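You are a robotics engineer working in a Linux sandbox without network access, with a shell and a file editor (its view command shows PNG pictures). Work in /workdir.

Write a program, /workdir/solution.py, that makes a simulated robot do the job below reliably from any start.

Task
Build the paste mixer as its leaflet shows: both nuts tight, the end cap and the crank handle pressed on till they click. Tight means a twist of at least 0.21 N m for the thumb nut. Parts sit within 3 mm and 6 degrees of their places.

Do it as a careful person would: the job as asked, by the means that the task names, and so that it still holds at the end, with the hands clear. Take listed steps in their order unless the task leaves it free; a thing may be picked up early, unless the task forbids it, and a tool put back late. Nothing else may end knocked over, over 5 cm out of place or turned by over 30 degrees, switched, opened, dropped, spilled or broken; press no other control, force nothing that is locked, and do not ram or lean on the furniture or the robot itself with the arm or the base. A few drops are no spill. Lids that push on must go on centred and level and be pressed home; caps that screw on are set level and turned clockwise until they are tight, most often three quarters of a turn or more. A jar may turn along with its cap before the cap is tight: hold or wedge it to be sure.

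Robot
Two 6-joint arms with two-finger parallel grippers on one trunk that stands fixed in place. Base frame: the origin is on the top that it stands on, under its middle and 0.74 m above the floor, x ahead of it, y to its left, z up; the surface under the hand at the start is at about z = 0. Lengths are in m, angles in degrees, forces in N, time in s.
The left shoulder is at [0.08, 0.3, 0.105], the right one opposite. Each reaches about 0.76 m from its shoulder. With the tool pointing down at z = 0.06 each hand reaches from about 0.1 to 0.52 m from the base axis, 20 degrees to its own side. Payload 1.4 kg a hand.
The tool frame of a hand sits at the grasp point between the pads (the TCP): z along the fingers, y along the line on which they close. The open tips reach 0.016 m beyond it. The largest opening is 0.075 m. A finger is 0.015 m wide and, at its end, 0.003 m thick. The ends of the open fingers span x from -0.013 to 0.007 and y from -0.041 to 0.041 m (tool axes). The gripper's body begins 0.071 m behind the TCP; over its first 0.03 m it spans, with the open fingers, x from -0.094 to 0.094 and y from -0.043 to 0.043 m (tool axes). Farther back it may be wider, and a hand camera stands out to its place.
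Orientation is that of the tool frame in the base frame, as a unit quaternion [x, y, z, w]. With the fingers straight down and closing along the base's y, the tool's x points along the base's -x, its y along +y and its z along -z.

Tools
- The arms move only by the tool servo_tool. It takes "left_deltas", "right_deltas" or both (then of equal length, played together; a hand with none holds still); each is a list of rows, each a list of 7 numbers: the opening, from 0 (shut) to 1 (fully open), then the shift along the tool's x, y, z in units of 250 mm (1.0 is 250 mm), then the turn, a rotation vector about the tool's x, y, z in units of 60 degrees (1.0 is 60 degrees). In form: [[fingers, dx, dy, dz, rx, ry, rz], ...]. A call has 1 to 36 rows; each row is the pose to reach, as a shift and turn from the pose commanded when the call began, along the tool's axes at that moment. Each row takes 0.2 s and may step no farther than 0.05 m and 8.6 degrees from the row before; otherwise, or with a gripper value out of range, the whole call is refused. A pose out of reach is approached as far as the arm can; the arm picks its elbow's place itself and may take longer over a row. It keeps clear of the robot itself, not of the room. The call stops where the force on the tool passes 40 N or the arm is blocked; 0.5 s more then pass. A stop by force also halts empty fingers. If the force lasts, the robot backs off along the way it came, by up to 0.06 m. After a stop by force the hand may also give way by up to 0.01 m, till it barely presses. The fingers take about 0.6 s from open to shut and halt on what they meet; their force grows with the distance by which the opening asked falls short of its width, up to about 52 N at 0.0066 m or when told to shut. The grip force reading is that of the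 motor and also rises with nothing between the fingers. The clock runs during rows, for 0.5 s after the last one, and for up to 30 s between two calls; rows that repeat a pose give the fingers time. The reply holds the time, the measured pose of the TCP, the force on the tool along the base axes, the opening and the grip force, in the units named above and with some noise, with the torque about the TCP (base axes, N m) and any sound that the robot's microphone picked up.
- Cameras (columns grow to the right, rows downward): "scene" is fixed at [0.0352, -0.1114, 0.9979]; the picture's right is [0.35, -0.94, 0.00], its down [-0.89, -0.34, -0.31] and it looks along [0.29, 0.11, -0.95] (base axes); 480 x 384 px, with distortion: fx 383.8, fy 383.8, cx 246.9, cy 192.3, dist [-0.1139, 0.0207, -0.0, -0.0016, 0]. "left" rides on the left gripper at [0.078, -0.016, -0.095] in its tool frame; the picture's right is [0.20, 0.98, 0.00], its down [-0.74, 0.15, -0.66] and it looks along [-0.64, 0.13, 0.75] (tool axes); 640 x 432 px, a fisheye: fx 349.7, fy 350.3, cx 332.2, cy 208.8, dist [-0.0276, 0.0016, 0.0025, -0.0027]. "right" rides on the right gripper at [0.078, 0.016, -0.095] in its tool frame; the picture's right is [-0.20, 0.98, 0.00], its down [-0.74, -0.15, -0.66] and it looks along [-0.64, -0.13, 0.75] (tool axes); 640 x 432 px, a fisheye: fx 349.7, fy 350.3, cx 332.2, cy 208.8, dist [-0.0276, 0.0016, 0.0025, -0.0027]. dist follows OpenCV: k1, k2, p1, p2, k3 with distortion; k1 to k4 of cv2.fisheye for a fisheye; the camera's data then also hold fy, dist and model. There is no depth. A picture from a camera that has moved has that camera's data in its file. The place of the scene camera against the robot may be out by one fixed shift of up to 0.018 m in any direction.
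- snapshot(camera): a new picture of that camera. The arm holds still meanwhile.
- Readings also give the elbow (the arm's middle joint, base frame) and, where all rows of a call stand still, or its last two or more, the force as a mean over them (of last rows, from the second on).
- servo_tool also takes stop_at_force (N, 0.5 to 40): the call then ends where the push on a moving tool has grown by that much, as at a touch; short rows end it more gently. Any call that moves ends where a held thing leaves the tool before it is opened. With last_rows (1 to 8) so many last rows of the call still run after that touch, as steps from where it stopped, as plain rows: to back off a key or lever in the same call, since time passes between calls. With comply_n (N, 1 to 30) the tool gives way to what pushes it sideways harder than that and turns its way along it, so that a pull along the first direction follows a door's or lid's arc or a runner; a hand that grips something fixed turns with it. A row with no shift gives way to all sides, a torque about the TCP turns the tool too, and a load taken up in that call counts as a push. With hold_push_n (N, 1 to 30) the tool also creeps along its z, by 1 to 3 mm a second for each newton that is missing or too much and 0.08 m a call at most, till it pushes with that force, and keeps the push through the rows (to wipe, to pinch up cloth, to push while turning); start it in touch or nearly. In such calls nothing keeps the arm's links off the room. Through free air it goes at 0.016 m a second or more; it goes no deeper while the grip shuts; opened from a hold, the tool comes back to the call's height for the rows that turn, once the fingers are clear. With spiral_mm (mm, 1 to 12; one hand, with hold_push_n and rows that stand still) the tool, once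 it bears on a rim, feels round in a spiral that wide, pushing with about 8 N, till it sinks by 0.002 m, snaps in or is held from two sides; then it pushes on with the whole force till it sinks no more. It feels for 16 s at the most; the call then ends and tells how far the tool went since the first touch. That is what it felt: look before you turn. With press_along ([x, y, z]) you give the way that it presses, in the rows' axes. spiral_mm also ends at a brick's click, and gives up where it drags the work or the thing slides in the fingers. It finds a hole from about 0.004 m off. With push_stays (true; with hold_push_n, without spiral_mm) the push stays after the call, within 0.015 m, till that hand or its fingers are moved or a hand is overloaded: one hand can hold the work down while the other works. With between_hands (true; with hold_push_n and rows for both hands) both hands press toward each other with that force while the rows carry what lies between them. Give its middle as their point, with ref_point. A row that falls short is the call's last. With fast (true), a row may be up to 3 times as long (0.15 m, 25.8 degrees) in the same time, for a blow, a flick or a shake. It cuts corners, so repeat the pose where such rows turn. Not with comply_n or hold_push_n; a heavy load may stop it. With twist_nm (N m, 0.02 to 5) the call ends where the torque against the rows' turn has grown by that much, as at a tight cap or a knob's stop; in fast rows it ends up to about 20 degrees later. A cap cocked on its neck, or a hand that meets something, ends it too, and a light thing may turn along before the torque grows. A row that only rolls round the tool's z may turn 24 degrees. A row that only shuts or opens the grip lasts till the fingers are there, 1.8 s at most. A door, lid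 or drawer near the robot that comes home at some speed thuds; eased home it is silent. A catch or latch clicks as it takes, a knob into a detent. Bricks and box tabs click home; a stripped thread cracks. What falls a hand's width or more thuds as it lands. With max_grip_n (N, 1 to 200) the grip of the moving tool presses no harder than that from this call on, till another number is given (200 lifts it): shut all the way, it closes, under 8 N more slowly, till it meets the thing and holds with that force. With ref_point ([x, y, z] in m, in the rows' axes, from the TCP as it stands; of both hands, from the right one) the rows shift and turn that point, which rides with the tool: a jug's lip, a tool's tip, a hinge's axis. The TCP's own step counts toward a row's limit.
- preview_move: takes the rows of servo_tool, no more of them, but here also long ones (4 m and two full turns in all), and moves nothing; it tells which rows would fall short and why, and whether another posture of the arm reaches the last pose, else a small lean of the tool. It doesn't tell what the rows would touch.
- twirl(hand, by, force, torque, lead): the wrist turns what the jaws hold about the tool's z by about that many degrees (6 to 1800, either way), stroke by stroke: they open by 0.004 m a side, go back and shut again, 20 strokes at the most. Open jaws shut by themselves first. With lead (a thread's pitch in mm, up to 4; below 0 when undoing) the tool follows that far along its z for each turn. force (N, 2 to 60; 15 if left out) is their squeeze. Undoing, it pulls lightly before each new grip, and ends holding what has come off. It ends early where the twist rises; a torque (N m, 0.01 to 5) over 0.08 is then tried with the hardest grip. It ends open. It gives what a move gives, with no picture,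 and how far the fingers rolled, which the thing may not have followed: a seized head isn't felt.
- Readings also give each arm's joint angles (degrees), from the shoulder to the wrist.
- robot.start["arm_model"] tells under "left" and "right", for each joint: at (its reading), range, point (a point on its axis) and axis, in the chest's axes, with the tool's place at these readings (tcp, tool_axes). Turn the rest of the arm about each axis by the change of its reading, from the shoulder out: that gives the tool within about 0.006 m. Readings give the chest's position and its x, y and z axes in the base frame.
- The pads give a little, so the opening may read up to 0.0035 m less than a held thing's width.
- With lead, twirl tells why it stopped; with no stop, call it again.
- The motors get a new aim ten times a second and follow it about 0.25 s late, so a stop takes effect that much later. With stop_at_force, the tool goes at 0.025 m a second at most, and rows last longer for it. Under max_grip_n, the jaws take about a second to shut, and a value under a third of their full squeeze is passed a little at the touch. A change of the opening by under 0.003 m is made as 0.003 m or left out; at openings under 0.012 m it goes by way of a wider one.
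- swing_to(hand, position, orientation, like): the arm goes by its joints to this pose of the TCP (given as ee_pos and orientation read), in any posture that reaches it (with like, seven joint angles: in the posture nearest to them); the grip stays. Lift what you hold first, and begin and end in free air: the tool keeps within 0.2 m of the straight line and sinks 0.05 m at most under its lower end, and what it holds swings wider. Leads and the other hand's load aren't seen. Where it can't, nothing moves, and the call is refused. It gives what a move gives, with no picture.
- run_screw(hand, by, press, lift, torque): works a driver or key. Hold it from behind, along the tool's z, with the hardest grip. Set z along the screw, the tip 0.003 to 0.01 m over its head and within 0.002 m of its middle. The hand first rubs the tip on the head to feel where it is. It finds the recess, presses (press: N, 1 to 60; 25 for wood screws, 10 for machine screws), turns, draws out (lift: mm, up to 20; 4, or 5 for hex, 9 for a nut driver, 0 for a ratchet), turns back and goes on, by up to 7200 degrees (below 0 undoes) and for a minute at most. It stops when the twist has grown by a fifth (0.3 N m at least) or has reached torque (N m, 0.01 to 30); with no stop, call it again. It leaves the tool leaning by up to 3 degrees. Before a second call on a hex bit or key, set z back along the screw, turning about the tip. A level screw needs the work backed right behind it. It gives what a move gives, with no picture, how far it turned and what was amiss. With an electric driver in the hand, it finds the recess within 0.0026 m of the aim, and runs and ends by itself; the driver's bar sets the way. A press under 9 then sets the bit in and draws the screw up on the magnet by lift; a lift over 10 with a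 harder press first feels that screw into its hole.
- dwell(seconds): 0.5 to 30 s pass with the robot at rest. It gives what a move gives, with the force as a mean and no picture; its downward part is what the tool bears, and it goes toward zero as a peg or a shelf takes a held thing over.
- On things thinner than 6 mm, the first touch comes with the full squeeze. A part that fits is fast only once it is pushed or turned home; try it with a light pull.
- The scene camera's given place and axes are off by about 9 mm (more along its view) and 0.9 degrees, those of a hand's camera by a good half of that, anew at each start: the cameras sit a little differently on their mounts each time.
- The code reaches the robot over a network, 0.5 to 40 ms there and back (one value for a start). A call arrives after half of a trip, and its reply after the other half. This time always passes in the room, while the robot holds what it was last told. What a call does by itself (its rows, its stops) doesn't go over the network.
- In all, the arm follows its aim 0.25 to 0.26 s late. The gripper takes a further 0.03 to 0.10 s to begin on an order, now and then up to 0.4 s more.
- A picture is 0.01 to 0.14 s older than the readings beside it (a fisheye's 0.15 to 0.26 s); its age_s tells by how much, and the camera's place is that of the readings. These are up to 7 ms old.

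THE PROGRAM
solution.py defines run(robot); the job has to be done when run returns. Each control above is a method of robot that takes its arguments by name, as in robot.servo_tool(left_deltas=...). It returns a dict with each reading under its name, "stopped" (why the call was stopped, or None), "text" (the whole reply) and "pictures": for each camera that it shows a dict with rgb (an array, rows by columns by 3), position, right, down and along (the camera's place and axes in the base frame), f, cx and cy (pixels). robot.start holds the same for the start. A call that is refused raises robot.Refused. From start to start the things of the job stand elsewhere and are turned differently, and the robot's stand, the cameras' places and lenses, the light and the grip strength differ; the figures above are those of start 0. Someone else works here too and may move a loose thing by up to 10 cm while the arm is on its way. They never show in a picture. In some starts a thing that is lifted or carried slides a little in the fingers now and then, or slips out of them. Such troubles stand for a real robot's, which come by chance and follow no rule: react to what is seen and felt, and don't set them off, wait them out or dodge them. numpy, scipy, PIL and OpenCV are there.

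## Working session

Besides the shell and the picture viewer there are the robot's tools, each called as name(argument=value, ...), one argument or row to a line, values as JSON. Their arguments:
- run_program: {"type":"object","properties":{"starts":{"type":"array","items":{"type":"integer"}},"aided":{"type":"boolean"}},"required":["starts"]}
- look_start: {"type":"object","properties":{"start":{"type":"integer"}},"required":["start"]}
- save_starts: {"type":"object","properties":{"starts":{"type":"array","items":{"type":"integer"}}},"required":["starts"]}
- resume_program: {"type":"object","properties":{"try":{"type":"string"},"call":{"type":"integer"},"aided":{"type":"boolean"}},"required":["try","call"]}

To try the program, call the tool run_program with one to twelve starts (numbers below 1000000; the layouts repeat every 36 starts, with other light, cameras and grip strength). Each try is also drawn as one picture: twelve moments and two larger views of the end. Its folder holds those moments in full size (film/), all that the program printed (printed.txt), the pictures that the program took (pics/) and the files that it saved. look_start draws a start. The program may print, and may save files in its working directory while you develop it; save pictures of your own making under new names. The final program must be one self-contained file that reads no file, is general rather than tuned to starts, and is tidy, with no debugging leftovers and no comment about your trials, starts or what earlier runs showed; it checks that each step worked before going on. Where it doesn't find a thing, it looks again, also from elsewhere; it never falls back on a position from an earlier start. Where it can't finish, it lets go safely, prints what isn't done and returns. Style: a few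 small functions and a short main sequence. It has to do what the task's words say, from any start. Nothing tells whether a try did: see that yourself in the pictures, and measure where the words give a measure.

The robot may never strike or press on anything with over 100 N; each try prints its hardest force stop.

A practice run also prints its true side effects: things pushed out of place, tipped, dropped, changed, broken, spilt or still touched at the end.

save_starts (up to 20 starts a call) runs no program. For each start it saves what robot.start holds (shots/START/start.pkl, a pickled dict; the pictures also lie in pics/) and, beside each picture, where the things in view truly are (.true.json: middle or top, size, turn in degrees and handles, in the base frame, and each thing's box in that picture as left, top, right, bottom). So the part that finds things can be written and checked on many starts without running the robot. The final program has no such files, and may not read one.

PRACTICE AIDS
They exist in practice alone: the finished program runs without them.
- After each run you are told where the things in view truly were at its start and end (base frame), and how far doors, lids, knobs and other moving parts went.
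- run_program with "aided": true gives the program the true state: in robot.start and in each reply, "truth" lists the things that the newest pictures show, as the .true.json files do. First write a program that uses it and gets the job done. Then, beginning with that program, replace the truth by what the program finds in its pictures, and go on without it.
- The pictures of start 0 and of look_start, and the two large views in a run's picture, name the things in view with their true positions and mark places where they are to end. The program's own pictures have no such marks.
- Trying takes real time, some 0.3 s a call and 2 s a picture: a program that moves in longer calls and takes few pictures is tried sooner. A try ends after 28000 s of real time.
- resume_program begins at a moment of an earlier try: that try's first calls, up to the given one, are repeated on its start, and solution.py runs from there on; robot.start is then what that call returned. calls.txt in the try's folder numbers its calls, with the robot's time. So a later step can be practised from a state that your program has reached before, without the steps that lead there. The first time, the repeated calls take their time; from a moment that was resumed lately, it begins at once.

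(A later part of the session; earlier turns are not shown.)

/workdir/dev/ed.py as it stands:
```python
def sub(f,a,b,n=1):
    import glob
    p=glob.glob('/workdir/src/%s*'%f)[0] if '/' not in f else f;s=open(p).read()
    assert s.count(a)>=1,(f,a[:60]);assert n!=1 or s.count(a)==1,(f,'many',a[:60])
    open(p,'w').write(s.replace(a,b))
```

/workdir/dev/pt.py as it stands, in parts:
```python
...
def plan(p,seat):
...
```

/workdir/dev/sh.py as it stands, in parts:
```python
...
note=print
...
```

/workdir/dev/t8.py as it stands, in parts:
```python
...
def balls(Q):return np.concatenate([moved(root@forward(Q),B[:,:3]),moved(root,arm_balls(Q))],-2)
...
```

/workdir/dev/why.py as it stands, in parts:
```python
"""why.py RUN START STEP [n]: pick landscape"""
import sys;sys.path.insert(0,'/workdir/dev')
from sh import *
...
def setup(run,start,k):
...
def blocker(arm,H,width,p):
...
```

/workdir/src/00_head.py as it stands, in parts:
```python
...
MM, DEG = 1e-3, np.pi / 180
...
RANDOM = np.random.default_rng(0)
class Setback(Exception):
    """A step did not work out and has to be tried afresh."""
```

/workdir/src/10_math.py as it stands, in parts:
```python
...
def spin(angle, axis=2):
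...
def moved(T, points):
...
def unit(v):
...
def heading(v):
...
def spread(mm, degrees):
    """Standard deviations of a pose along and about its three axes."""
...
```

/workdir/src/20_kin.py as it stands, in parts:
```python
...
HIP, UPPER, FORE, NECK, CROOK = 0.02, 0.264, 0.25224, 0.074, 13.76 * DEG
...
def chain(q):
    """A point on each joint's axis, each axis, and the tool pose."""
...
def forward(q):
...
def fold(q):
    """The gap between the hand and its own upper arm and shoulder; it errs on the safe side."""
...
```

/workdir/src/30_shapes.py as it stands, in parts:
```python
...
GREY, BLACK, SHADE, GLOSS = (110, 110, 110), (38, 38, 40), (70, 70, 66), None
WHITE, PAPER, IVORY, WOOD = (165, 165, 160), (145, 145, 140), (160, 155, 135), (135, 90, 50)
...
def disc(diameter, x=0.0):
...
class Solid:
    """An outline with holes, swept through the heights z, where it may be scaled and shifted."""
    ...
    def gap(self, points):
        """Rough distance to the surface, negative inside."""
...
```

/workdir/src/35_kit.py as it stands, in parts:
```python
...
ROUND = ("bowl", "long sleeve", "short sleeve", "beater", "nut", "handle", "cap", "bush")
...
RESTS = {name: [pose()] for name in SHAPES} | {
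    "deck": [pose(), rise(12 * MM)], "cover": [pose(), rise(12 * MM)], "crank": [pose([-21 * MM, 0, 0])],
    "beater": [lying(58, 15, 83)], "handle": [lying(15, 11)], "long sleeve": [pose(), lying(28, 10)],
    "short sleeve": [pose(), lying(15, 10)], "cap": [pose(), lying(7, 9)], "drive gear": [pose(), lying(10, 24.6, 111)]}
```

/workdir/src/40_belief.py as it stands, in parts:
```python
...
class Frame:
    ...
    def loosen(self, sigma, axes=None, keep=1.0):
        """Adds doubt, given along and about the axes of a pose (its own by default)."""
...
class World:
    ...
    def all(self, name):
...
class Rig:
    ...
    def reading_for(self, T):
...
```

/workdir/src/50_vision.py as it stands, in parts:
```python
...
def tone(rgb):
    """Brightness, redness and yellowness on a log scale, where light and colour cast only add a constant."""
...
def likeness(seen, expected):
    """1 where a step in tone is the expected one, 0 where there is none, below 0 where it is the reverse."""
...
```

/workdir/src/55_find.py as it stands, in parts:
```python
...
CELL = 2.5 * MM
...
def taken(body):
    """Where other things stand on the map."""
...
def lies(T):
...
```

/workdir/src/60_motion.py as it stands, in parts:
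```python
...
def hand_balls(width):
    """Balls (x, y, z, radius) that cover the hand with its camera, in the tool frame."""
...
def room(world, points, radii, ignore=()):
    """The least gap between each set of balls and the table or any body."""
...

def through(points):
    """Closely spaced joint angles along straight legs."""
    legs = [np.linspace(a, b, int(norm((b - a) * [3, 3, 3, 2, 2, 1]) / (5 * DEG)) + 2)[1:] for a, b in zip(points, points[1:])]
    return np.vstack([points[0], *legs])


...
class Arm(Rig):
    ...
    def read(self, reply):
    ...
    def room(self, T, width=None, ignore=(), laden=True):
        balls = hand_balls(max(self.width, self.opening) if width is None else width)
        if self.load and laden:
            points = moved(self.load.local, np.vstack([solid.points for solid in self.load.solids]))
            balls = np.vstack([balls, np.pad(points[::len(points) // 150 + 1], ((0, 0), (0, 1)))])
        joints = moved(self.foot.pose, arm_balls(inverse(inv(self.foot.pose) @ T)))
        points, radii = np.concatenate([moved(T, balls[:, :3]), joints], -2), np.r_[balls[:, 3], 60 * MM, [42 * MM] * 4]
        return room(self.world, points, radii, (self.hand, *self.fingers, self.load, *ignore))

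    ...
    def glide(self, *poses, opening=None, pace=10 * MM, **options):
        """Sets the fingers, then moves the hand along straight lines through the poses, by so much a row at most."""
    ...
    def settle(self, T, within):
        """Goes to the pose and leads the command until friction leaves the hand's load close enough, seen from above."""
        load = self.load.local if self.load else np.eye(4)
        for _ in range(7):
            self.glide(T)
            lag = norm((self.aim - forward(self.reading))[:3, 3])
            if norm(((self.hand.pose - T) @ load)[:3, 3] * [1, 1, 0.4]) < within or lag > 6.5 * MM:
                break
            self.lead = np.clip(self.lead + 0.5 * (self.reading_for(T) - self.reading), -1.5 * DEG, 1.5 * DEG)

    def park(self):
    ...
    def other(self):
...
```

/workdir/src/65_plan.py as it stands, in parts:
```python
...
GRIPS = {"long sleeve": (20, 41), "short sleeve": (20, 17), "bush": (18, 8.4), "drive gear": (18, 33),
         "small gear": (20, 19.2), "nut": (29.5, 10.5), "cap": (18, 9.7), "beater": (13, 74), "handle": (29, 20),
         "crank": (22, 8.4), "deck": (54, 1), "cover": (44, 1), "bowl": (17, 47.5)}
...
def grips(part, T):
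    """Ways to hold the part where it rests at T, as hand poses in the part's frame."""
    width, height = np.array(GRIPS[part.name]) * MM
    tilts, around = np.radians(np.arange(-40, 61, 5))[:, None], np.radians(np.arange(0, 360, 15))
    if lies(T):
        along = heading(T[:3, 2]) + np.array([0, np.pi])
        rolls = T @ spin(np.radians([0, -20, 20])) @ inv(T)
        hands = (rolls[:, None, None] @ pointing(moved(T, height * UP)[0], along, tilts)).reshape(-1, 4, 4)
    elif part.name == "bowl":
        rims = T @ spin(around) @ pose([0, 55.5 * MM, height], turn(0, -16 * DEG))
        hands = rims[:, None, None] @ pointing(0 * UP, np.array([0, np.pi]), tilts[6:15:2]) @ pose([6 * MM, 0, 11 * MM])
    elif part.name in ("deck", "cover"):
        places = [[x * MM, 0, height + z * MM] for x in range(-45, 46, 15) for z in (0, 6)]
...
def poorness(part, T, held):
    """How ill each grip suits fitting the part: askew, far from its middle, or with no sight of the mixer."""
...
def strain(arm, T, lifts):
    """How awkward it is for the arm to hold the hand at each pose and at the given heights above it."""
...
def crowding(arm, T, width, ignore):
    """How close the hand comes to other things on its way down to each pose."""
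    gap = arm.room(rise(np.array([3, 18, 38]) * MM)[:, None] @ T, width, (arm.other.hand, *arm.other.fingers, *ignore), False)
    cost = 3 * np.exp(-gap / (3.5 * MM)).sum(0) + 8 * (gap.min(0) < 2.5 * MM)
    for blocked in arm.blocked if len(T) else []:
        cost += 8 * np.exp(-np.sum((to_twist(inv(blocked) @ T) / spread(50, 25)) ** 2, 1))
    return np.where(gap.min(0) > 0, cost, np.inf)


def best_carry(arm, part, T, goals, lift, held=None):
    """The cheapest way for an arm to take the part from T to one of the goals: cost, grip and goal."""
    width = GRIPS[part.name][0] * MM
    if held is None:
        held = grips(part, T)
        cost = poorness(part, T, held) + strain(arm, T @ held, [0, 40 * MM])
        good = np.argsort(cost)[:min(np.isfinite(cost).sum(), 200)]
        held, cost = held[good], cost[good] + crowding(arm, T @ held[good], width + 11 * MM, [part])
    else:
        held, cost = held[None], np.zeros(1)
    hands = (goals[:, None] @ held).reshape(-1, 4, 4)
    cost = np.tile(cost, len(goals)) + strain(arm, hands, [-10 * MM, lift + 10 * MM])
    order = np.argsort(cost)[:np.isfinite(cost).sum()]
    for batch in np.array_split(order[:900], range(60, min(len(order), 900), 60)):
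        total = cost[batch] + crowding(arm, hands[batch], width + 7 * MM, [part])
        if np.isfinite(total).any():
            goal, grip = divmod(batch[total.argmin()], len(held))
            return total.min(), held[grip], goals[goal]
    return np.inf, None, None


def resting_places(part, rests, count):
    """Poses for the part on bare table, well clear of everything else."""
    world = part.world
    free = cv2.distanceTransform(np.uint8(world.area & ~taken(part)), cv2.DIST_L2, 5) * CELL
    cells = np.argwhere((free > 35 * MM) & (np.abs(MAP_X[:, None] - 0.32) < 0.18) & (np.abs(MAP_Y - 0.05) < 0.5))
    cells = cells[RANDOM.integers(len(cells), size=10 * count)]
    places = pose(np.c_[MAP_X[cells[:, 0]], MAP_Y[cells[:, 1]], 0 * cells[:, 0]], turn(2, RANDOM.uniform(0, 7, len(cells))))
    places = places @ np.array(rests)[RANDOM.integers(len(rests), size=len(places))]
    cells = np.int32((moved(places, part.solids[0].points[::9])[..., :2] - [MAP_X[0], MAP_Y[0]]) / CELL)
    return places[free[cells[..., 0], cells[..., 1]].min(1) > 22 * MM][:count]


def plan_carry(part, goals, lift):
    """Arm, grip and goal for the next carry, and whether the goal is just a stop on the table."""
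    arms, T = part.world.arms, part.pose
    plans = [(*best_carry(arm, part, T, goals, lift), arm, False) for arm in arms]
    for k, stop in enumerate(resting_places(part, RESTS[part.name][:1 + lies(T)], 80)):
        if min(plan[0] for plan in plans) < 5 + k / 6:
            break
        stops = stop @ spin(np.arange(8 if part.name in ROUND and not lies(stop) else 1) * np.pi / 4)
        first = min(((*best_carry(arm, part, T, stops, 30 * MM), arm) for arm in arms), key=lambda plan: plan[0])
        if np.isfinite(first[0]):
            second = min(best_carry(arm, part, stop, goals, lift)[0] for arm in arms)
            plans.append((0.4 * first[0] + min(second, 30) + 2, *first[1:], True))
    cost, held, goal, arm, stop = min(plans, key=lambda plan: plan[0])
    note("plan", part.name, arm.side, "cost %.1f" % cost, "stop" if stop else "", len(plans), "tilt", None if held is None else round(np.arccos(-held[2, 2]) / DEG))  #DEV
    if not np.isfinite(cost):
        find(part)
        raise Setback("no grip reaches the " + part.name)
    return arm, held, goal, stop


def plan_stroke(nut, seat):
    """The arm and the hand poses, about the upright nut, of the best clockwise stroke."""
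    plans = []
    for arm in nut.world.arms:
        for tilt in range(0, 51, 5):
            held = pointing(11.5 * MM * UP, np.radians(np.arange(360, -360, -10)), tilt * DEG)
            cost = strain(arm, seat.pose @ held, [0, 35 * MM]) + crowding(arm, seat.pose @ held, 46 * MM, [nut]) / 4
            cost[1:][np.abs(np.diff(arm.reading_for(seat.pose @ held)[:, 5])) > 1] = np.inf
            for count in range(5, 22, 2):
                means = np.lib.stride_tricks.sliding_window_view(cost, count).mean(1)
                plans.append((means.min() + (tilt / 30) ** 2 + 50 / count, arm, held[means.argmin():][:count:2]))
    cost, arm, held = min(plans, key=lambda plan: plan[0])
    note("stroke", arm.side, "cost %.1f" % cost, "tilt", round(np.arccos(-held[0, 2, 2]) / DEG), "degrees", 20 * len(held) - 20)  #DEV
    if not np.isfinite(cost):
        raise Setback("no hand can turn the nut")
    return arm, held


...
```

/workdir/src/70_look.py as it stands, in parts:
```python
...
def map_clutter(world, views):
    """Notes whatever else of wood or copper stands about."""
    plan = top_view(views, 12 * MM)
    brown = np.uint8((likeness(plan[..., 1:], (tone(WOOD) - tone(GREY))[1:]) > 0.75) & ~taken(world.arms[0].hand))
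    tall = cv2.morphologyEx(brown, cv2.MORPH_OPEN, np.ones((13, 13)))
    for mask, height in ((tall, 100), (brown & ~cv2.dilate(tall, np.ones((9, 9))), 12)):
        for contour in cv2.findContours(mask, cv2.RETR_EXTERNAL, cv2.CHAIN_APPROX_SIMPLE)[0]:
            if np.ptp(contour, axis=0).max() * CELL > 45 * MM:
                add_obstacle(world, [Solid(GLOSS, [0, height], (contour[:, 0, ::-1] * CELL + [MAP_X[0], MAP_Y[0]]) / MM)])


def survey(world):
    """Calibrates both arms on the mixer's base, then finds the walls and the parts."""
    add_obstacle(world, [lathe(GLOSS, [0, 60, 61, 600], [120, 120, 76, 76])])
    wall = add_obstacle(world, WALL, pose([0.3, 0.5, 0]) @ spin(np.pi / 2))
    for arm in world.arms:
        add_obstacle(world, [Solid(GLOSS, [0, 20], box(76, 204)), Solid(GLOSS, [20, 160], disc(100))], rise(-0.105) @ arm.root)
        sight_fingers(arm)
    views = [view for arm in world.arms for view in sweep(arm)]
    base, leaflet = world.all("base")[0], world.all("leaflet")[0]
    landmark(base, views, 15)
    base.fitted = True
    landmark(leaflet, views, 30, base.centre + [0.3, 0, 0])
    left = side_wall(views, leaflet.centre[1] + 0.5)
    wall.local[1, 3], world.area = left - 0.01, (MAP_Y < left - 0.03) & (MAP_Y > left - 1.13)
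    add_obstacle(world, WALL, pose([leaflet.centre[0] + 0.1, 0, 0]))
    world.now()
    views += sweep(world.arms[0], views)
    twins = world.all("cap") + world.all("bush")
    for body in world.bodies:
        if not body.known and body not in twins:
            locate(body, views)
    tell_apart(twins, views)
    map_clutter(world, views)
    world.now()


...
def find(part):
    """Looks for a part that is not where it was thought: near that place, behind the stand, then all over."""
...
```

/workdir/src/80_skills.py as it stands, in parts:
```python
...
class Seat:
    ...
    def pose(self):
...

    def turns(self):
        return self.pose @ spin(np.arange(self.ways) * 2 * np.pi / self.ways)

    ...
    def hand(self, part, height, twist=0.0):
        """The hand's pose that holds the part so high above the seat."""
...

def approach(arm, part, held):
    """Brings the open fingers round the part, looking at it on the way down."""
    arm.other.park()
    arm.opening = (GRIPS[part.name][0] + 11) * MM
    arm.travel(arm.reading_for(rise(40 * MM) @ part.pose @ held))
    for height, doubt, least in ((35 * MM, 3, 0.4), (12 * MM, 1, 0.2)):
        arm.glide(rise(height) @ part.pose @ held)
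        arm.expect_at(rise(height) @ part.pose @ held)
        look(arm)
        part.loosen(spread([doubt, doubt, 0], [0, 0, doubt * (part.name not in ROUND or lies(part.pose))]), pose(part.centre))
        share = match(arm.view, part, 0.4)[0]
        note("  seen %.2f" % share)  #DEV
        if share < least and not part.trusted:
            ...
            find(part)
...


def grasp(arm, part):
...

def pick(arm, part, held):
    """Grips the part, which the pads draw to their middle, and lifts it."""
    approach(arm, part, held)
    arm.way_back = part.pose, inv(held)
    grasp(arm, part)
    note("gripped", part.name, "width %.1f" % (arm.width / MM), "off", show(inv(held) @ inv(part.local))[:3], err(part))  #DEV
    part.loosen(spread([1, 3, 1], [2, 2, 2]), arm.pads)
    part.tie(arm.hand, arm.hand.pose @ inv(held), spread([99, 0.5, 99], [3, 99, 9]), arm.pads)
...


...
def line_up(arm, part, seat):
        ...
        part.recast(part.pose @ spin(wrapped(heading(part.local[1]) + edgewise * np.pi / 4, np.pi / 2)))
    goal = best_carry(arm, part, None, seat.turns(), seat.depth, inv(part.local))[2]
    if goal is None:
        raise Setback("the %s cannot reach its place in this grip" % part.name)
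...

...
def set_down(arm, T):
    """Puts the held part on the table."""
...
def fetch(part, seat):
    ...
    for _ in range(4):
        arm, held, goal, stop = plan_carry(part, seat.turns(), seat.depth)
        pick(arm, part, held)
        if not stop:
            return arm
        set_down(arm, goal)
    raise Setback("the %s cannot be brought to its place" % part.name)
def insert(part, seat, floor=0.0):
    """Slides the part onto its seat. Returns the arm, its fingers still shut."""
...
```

```bash
cd /workdir; cp -r src bak/src_029; cat > /tmp/e.py <<'EOF'
import sys;sys.path.insert(0,'/workdir/dev')
from ed import sub
sub('60','''def through(points):''','''def aloofness(points):
    """How far points are from the zones round its trunk and its arms' feet that the robot keeps its hands out of."""
    beyond = lambda points, corner: norm(np.maximum(np.abs(points) - np.array(corner) * MM, 0), axis=-1)
    foot = np.abs(points) - [0.06, 0.3, 0]
    return np.min([beyond(points, [30, 30, 30]), beyond(foot, [25, 99, 42]), beyond(foot, [0, 0, 117]) - 39 * MM], 0) - 21 * MM


def through(points):''')
sub('60','''        balls = hand_balls(max(self.width, self.opening) if width is None else width)
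''','''        balls = hand_balls(max(self.width, self.opening) if width is None else width)
        own = (aloofness(moved(self.root @ forward(self.reading_for(T)), balls[:, :3])) - balls[:, 3]).min(-1)
''')
sub('60','''        return room(self.world, points, radii, (self.hand, *self.fingers, self.load, *ignore))''',
'''        return np.minimum(own, room(self.world, points, radii, (self.hand, *self.fingers, self.load, *ignore)))''')
sub('60','''            self.glide(T)
            lag = norm((self.aim - forward(self.reading))[:3, 3])
            if norm(((self.hand.pose - T) @ load)[:3, 3] * [1, 1, 0.4]) < within or lag > 6.5 * MM:''','''            held_back = self.glide(T) or norm((self.aim - forward(self.reading))[:3, 3]) > 6.5 * MM
            if held_back or norm(((self.hand.pose - T) @ load)[:3, 3] * [1, 1, 0.4]) < within:''')
sub('70','Solid(GLOSS, [20, 160], disc(100))','Solid(GLOSS, [20, 150], disc(80))')
sub('70','''    brown = np.uint8((likeness(plan[..., 1:], (tone(WOOD) - tone(GREY))[1:]) > 0.75) & ~taken(world.arms[0].hand))
''','''    known = np.uint8(taken(world.arms[0].hand))
    brown = np.uint8(likeness(plan[..., 1:], (tone(WOOD) - tone(GREY))[1:]) > 0.75) & ~known
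    fringe = cv2.dilate(known, np.ones((9, 9)))
''')
sub('70','''            if np.ptp(contour, axis=0).max() * CELL > 45 * MM:''','''            if np.ptp(contour, axis=0).max() * CELL > 45 * MM and not fringe[contour[..., 1], contour[..., 0]].all():''')
sub('65','''    tilts, around = np.radians(np.arange(-40, 61, 5))[:, None], np.radians(np.arange(0, 360, 15))
''','''    tilts = np.radians(np.arange(-40, 61, 5) + RANDOM.uniform(-5, 5))[:, None]
    around = np.radians(np.arange(0, 360, 15) + RANDOM.uniform(0, 15))
''')
sub('65','return np.where(gap.min(0) > 0, cost, np.inf)','return np.where(gap.min(0) > -3 * MM, cost, np.inf)')
a=open('/workdir/src/65_plan.py').read()
i,j=a.index('def best_carry'),a.index('def resting_places')
a=a[:i]+'''def best_carry(arm, part, T, goals, lift, held=None, aside=0.0):
    """The cheapest way for an arm to take the part from T to one of the goals: cost, grip and goal."""
    width, best = GRIPS[part.name][0] * MM, (np.inf, None, None)
    if held is None:
        held = grips(part, T)
        hands = T @ held @ pose([0, aside, 0])
        cost = poorness(part, T, held) + strain(arm, hands, [0, 40 * MM])
        cost[np.abs(aside * hands[:, 2, 1]) > 3 * MM] = np.inf
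        good = np.argsort(cost)[:min(np.isfinite(cost).sum(), 200)]
        held, cost = held[good], cost[good] + crowding(arm, hands[good], width + 11 * MM + 2 * abs(aside), [part])
    else:
        held, cost = held[None], np.zeros(1)
    hands = (goals[:, None] @ held).reshape(-1, 4, 4)
    cost = np.tile(cost, len(goals)) + strain(arm, hands, [-10 * MM, lift + 10 * MM])
    order = np.argsort(cost)[:min((cost < 60).sum(), 900)]
    while len(order) and cost[order[0]] + 5 < best[0]:
        batch, order = order[:60], order[60:]
        total = cost[batch] + crowding(arm, hands[batch], width + 7 * MM, [part])
        if total.min() < best[0]:
            goal, grip = divmod(batch[total.argmin()], len(held))
            best = total.min(), held[grip], goals[goal]
    return best


'''+a[j:]
i,j=a.index('def plan_carry'),a.index('def plan_stroke')
a=a[:i]+'''def plan_carry(part, goals, lift):
    """Arm and grip for the next carry, how far aside the hand comes down, and the stop on the table if one is needed."""
    arms, T = part.world.arms, part.pose
    plans = [(*best_carry(arm, part, T, goals, lift)[:2], None, arm, 0.0) for arm in arms]
    for k, stop in enumerate(resting_places(part, RESTS[part.name][:1 + lies(T)], 80)):
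        if min(plan[0] for plan in plans) < 5 + k / 6:
            break
        aside = RANDOM.uniform(-1, 1) * min(32 - GRIPS[part.name][0] / 2, 24) * MM * (k > 10) * (k % 2)
        stops = stop @ spin(np.arange(8 if part.name in ROUND and not lies(stop) else 1) * np.pi / 4)
        first = min(((*best_carry(arm, part, T, stops, 30 * MM, None, aside), arm) for arm in arms), key=lambda plan: plan[0])
        if np.isfinite(first[0]):
            second = min(best_carry(arm, part, stop, goals, lift)[0] for arm in arms)
            plans.append((0.4 * first[0] + min(second, 30) + 2 + abs(aside) / (12 * MM), *first[1:], aside))
    cost, held, stop, arm, aside = min(plans, key=lambda plan: plan[0])
    note("plan", part.name, arm.side, "cost %.1f" % cost, "" if stop is None else "stop", len(plans), "tilt", None if held is None else round(np.arccos(-held[2, 2]) / DEG), "aside %.0f" % (aside / MM))  #DEV
    if not np.isfinite(cost):
        find(part)
        raise Setback("no grip reaches the " + part.name)
    return arm, held, aside, stop


'''+a[j:]
open('/workdir/src/65_plan.py','w').write(a)
sub('80','''def approach(arm, part, held):
    """Brings the open fingers round the part, looking at it on the way down."""
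    arm.other.park()
    arm.opening = (GRIPS[part.name][0] + 11) * MM
''','''def approach(arm, part, held, opening):
    """Brings the open fingers round the part, looking at it on the way down."""
    arm.other.park()
    arm.opening = opening
''')
sub('80','''def pick(arm, part, held):
    """Grips the part, which the pads draw to their middle, and lifts it."""
    approach(arm, part, held)
    arm.way_back = part.pose, inv(held)
    grasp(arm, part)
''','''def pick(arm, part, held, aside):
    """Grips the part, which the pads draw to their middle, and lifts it."""
    approach(arm, part, held @ pose([0, aside, 0]), (GRIPS[part.name][0] + 11) * MM + 2 * abs(aside))
    part.local = part.local @ held @ pose([0, aside, 0]) @ inv(held)
    arm.way_back = part.pose, inv(held)
    grasp(arm, part)
''')
sub('80','part.loosen(spread([1, 3, 1], [2, 2, 2]), arm.pads)','part.loosen(spread([1, 3, 1], [2, 2, 2]) * (1 + abs(aside) / (15 * MM)), arm.pads)')
sub('80','''        arm, held, goal, stop = plan_carry(part, seat.turns(), seat.depth)
        pick(arm, part, held)
        if not stop:
            return arm
        set_down(arm, goal)''','''        arm, held, aside, stop = plan_carry(part, seat.turns(), seat.depth)
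        pick(arm, part, held, aside)
        if stop is None:
            return arm
        set_down(arm, stop)''')
sub('80','''    goal = best_carry(arm, part, None, seat.turns(), seat.depth, inv(part.local))[2]
''','''    cost, _, goal = best_carry(arm, part, None, seat.turns(), seat.depth, inv(part.local))
    if cost > 10 and part.name in ROUND:
        goal = best_carry(arm, part, None, seat.turns(120), seat.depth, inv(part.local))[2]
''')
sub('80','''    def turns(self):
        return self.pose @ spin(np.arange(self.ways) * 2 * np.pi / self.ways)''','''    def turns(self, ways=None):
        return self.pose @ spin(np.linspace(0, 2 * np.pi, ways or self.ways, endpoint=False))''')
sub('90','tries=8','tries=10')
EOF
python3 /tmp/e.py; cat > /tmp/t.py <<'EOF'
import sys;sys.path.insert(0,'/workdir/dev')
from why import *
import sh
sh.find=lambda p:None
for s,k in ((49,16),(53,5),(55,1)):
    w,p,seat=setup('029',s,k)
    for b in w.all('obstacle')[2:4]:b.solids[1]=Solid(GLOSS,[20,150],disc(80))
    for _ in range(3):
        t=time.time()
        try:
            arm,held,aside,stop=plan_carry(p,seat.turns(),seat.depth);H=p.pose@held@pose([0,aside,0]);wd=GRIPS[p.name][0]*MM+.011+2*abs(aside)
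            print('   tilt %.0f az %.0f'%(np.arccos(-H[2,2])/DEG,heading(H[:3,2])/DEG),np.int32(arm.reading_for(H)/DEG),blocker(arm,H,wd,p),round(time.time()-t))
        except Setback as e:print(e)
EOF
python3 /tmp/t.py
```

```text
plan cap left cost 17.9 stop 17 tilt 29 aside 22
   tilt 29 az 111 [-37   2 141  62 -15  30] (5.1, 0, 'table') 14
plan cap left cost 17.3 stop 9 tilt 28 aside 23
   tilt 28 az 114 [-34   1 141  61 -14  30] (5.1, 0, 'table') 11
plan cap left cost 20.3 stop 8 tilt 35 aside 22
   tilt 35 az 117 [-34   9 138  64 -16  25] (-0.9, 19, 'handle') 12
plan beater right cost 11.4 stop 11 tilt 90 aside -0
   tilt 28 az 82 [ 32  44  63  49 -20 -32] (5.9, 4, 'stand') 4
plan beater right cost 12.2 stop 11 tilt 90 aside -0
   tilt 24 az 85 [ 33  49  53  58 -17 -32] (16.3, 4, 'stand') 4
plan beater right cost 10.7 stop 9 tilt 90 aside -0
   tilt 22 az 86 [ 33  50  50  60 -16 -32] (18.7, 4, 'stand') 3
plan long sleeve right cost 3.5  2 tilt 30 aside 0
   tilt 30 az 161 [ 79  46  55  70 -28 -75] (4.2, 0, 'table') 0
plan long sleeve right cost 3.4  2 tilt 37 aside 0
   tilt 37 az 153 [ 76  40  66  58 -34 -68] (4.9, 0, 'table') 0
plan long sleeve right cost 3.2  2 tilt 31 aside 0
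   tilt 31 az 153 [ 78  42  62  62 -28 -66] (4.2, 0, 'table') 0
```

```bash
cd /workdir; cat > /tmp/t.py <<'EOF'
import sys;sys.path.insert(0,'/workdir/dev')
from t8 import *
np.set_printoptions(precision=0)
B=hand_balls(.075)
def al(Q):return (aloofness(moved(root@forward(Q),B[:,:3]))-B[:,3]).min(-1)
def up(q):
    points, _, tool = chain(q)
    balls = np.array([[86, 0, -103, 35], [-6, 0, -84, 50], [-78, 0, -84, 45], [0, 0, 0, 25]]) * MM
    hand, upper = moved(tool, balls[:, :3]) - points[..., 1:2, :], unit(points[..., 2:3, :] - points[..., 1:2, :])
    s=np.clip(np.sum(hand * upper, -1, keepdims=True), 0, UPPER)
    d=norm(hand - upper * s, axis=-1) - 48 * MM - balls[:, 3]
    return d.min(-1),d.argmin(-1),s[np.arange(len(q)),d.argmin(-1),0]
pc=lambda v:np.percentile(v/MM,[0,.3,2,10,25,50,75,90,98])
a=al(edge);u,k,s=up(edge);y=(root@forward(edge))[:,1,3]
print('aloof edge',pc(a),'free',pc(al(free)))
sel=(a>.008)&(u<.02);print(sel.sum(),'upper',pc(u[sel]),'free',pc(up(free)[0]),k[sel],s[sel]/MM)
sel=(a>.012)&(u>.0);print('unexplained',sel.sum(),'yaw',np.percentile(edge[sel,0]/DEG,[0,10,25,50,75]))
Q=edge[sel];W=balls(Q);g=(norm(W[...,:2],axis=-1)-R).min(-1)-.038;print('pole gap',pc(g))
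for q in Q[g>.012][:12]:print((root@forward(q))[:3,3]/MM,q/DEG,round(al(q)/MM),round(fold(q)/MM))
print((g>.012).sum())
EOF
python3 /tmp/t.py
```

```text
aloof edge [-49. -47. -42. -18. -10.   1.  24.  69. 113.] free [-44. -38. -25.  -3.   9.  25.  49.  77. 110.]
7 upper [ 0.  0.  0.  1.  5. 14. 17. 18. 18.] free [-39. -34. -24.  -2.  37. 119. 193. 243. 275.] [0 0 0 0 0 0 0] [11.  1.  7. 10.  0. 41. 35.]
unexplained 271 yaw [67. 82. 87. 92. 97.]
pole gap [-79. -78. -73. -59. -51. -36. -24. -16.   0.]
[ 67. 213. 167.] [91. 28. 66. 46.  9. 11.] 22 198
[ 27. 173. 111.] [ 89.  30.  71.  54. -24. -42.] 26 215
2
```

```bash
cd /workdir && wc -l src/*.py && cat src/00_head.py src/10_math.py src/20_kin.py
```

```text
   18 src/00_head.py
   58 src/10_math.py
   63 src/20_kin.py
  110 src/30_shapes.py
   68 src/35_kit.py
  172 src/40_belief.py
  194 src/50_vision.py
  171 src/55_find.py
  214 src/60_motion.py
  171 src/65_plan.py
  165 src/70_look.py
  365 src/80_skills.py
   92 src/90_main.py
 1861 total
"""Builds the paste mixer as its leaflet shows.

The hand cameras match outlines of the parts to their pictures. One Kalman filter keeps the poses of all parts
and the errors of both arms. Each part is found, gripped, lined up by sight, eased home by feel and checked.
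"""
import cv2
import numpy as np
from numpy.linalg import inv, norm
from scipy.ndimage import gaussian_filter1d
from scipy.spatial.transform import Rotation

MM, DEG = 1e-3, np.pi / 180
UP = np.array([0.0, 0.0, 1.0])
RANDOM = np.random.default_rng(0)


class Setback(Exception):
    """A step did not work out and has to be tried afresh."""
# ---------------------------------------------------------------- poses

def turn(axis, angle):
    """Rotation matrices about the x, y or z axis (0, 1, 2)."""
    out = np.zeros(np.shape(angle) + (3, 3))
    i, j = (axis + 1) % 3, (axis + 2) % 3
    out[..., axis, axis] = 1
    out[..., i, i] = out[..., j, j] = np.cos(angle)
    out[..., j, i], out[..., i, j] = np.sin(angle), -np.sin(angle)
    return out


def pose(place=(0, 0, 0), axes=np.eye(3)):
    out = np.zeros(np.broadcast_shapes(np.shape(place)[:-1], axes.shape[:-2]) + (4, 4))
    out[..., :3, :3], out[..., :3, 3], out[..., 3, 3] = axes, place, 1
    return out


def spin(angle, axis=2):
    return pose(axes=turn(axis, angle))


def rise(height):
    return pose(np.multiply.outer(height, UP))


def from_twist(twist):
    return pose(twist[..., :3], Rotation.from_rotvec(twist[..., 3:]).as_matrix())


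def to_twist(T):
    return np.concatenate([T[..., :3, 3], Rotation.from_matrix(T[..., :3, :3]).as_rotvec()], -1)


def adjoint(T):
    R = T[:3, :3]
    return np.block([[R, np.cross(T[:3, 3], R.T).T], [0 * R, R]])


def moved(T, points):
    return np.atleast_2d(points) @ np.swapaxes(T[..., :3, :3], -1, -2) + T[..., None, :3, 3]


def unit(v):
    return v / (norm(v, axis=-1, keepdims=True) + 1e-12)


def heading(v):
    return np.arctan2(v[..., 1], v[..., 0])


def wrapped(angle, period):
    return (angle + period / 2) % period - period / 2


def spread(mm, degrees):
    """Standard deviations of a pose along and about its three axes."""
    return np.r_[np.ones(3) * mm * MM, np.ones(3) * degrees * DEG]
# ---------------------------------------------------------------- arm kinematics, from the arm's first joint

HIP, UPPER, FORE, NECK, CROOK = 0.02, 0.264, 0.25224, 0.074, 13.76 * DEG
HAND, PAD = np.array([[44, 0, 166.3], [2, 0, 11]]) * MM
STIFFNESS = np.array([100, 100, 100, 10, 10, 10])
LOW, HIGH = np.radians([[-135, -80, 25, -88, -88, -118], [135, 115, 172, 88, 88, 118]])
MOUNT = {"left": from_twist(np.array([0.0787, -0.0167, -0.0953, -0.5992, -0.488, 1.3038])),
         "right": from_twist(np.array([0.078, 0.0162, -0.0955, -0.5147, -0.6326, 1.69]))}


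def chain(q):
    """A point on each joint's axis, each axis, and the tool pose."""
    yaw = turn(2, q[..., 0])
    lean = np.cumsum(q[..., 1:4], -1) - [0, CROOK, 0]
    points = [0 * yaw[..., 0], HIP * yaw[..., 0]]
    for k, length in enumerate((UPPER, FORE, NECK)):
        link = yaw @ turn(1, lean[..., k])
        points.append(points[-1] + length * link[..., 2])
    tool = link @ turn(0, q[..., 4]) @ turn(2, q[..., 5])
    axes = [yaw[..., 2]] + 3 * [yaw[..., 1]] + [link[..., 0], tool[..., 2]]
    return np.stack(points + points[-1:], -2), np.stack(axes, -2), pose(points[-1] + tool @ HAND, tool)


def forward(q):
    return chain(q)[2]


def inverse(T):
    wrist = T[..., :3, 3] - T[..., :3, :3] @ HAND
    R = turn(2, -heading(wrist)) @ T[..., :3, :3]
    lean = np.arctan2(R[..., 0, 2], R[..., 2, 2]) % (2 * np.pi)
    out = norm(wrist[..., :2], axis=-1) - HIP - NECK * np.sin(lean)
    up = wrist[..., 2] - NECK * np.cos(lean)
    bend = np.arccos(np.clip((out**2 + up**2 - UPPER**2 - FORE**2) / (2 * UPPER * FORE), -1, 1))
    shoulder = np.arctan2(out, up) - np.arctan2(FORE * np.sin(bend), UPPER + FORE * np.cos(bend))
    return np.stack([heading(wrist), shoulder, bend + CROOK, lean - shoulder - bend - CROOK,
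                     -np.arcsin(np.clip(R[..., 1, 2], -1, 1)), np.arctan2(R[..., 1, 0], R[..., 1, 1])], -1)


def levers(q):
    """The lever with which the hand's weight bends each joint."""
    points, axes, tool = chain(q)
    weight = points[..., -1:, :] + 0.05 * tool[..., None, :3, 2]
    return np.cross(weight - points, axes)[..., 2]


def lead_for(q, force):
    """By how much the soft joints have to be led for the pads to exert a force."""
    points, axes, tool = chain(q)
    return np.cross(axes, moved(tool, PAD) - points) @ force / STIFFNESS


def fold(q):
    """The gap between the hand and its own upper arm and shoulder; it errs on the safe side."""
    points, _, tool = chain(q)
    balls = np.array([[86, 0, -103, 35], [-6, 0, -84, 50], [-78, 0, -84, 45], [0, 0, 0, 25]]) * MM
    hand, upper = moved(tool, balls[:, :3]) - points[..., 1:2, :], unit(points[..., 2:3, :] - points[..., 1:2, :])
    beside = hand - upper * np.clip(np.sum(hand * upper, -1, keepdims=True), 0, UPPER)
    return (np.minimum(norm(beside, axis=-1) - 48 * MM, norm(hand, axis=-1) - 100 * MM) - balls[:, 3]).min(-1)


def slack(q):
    return np.minimum(q - LOW, HIGH - q).min(-1)
```

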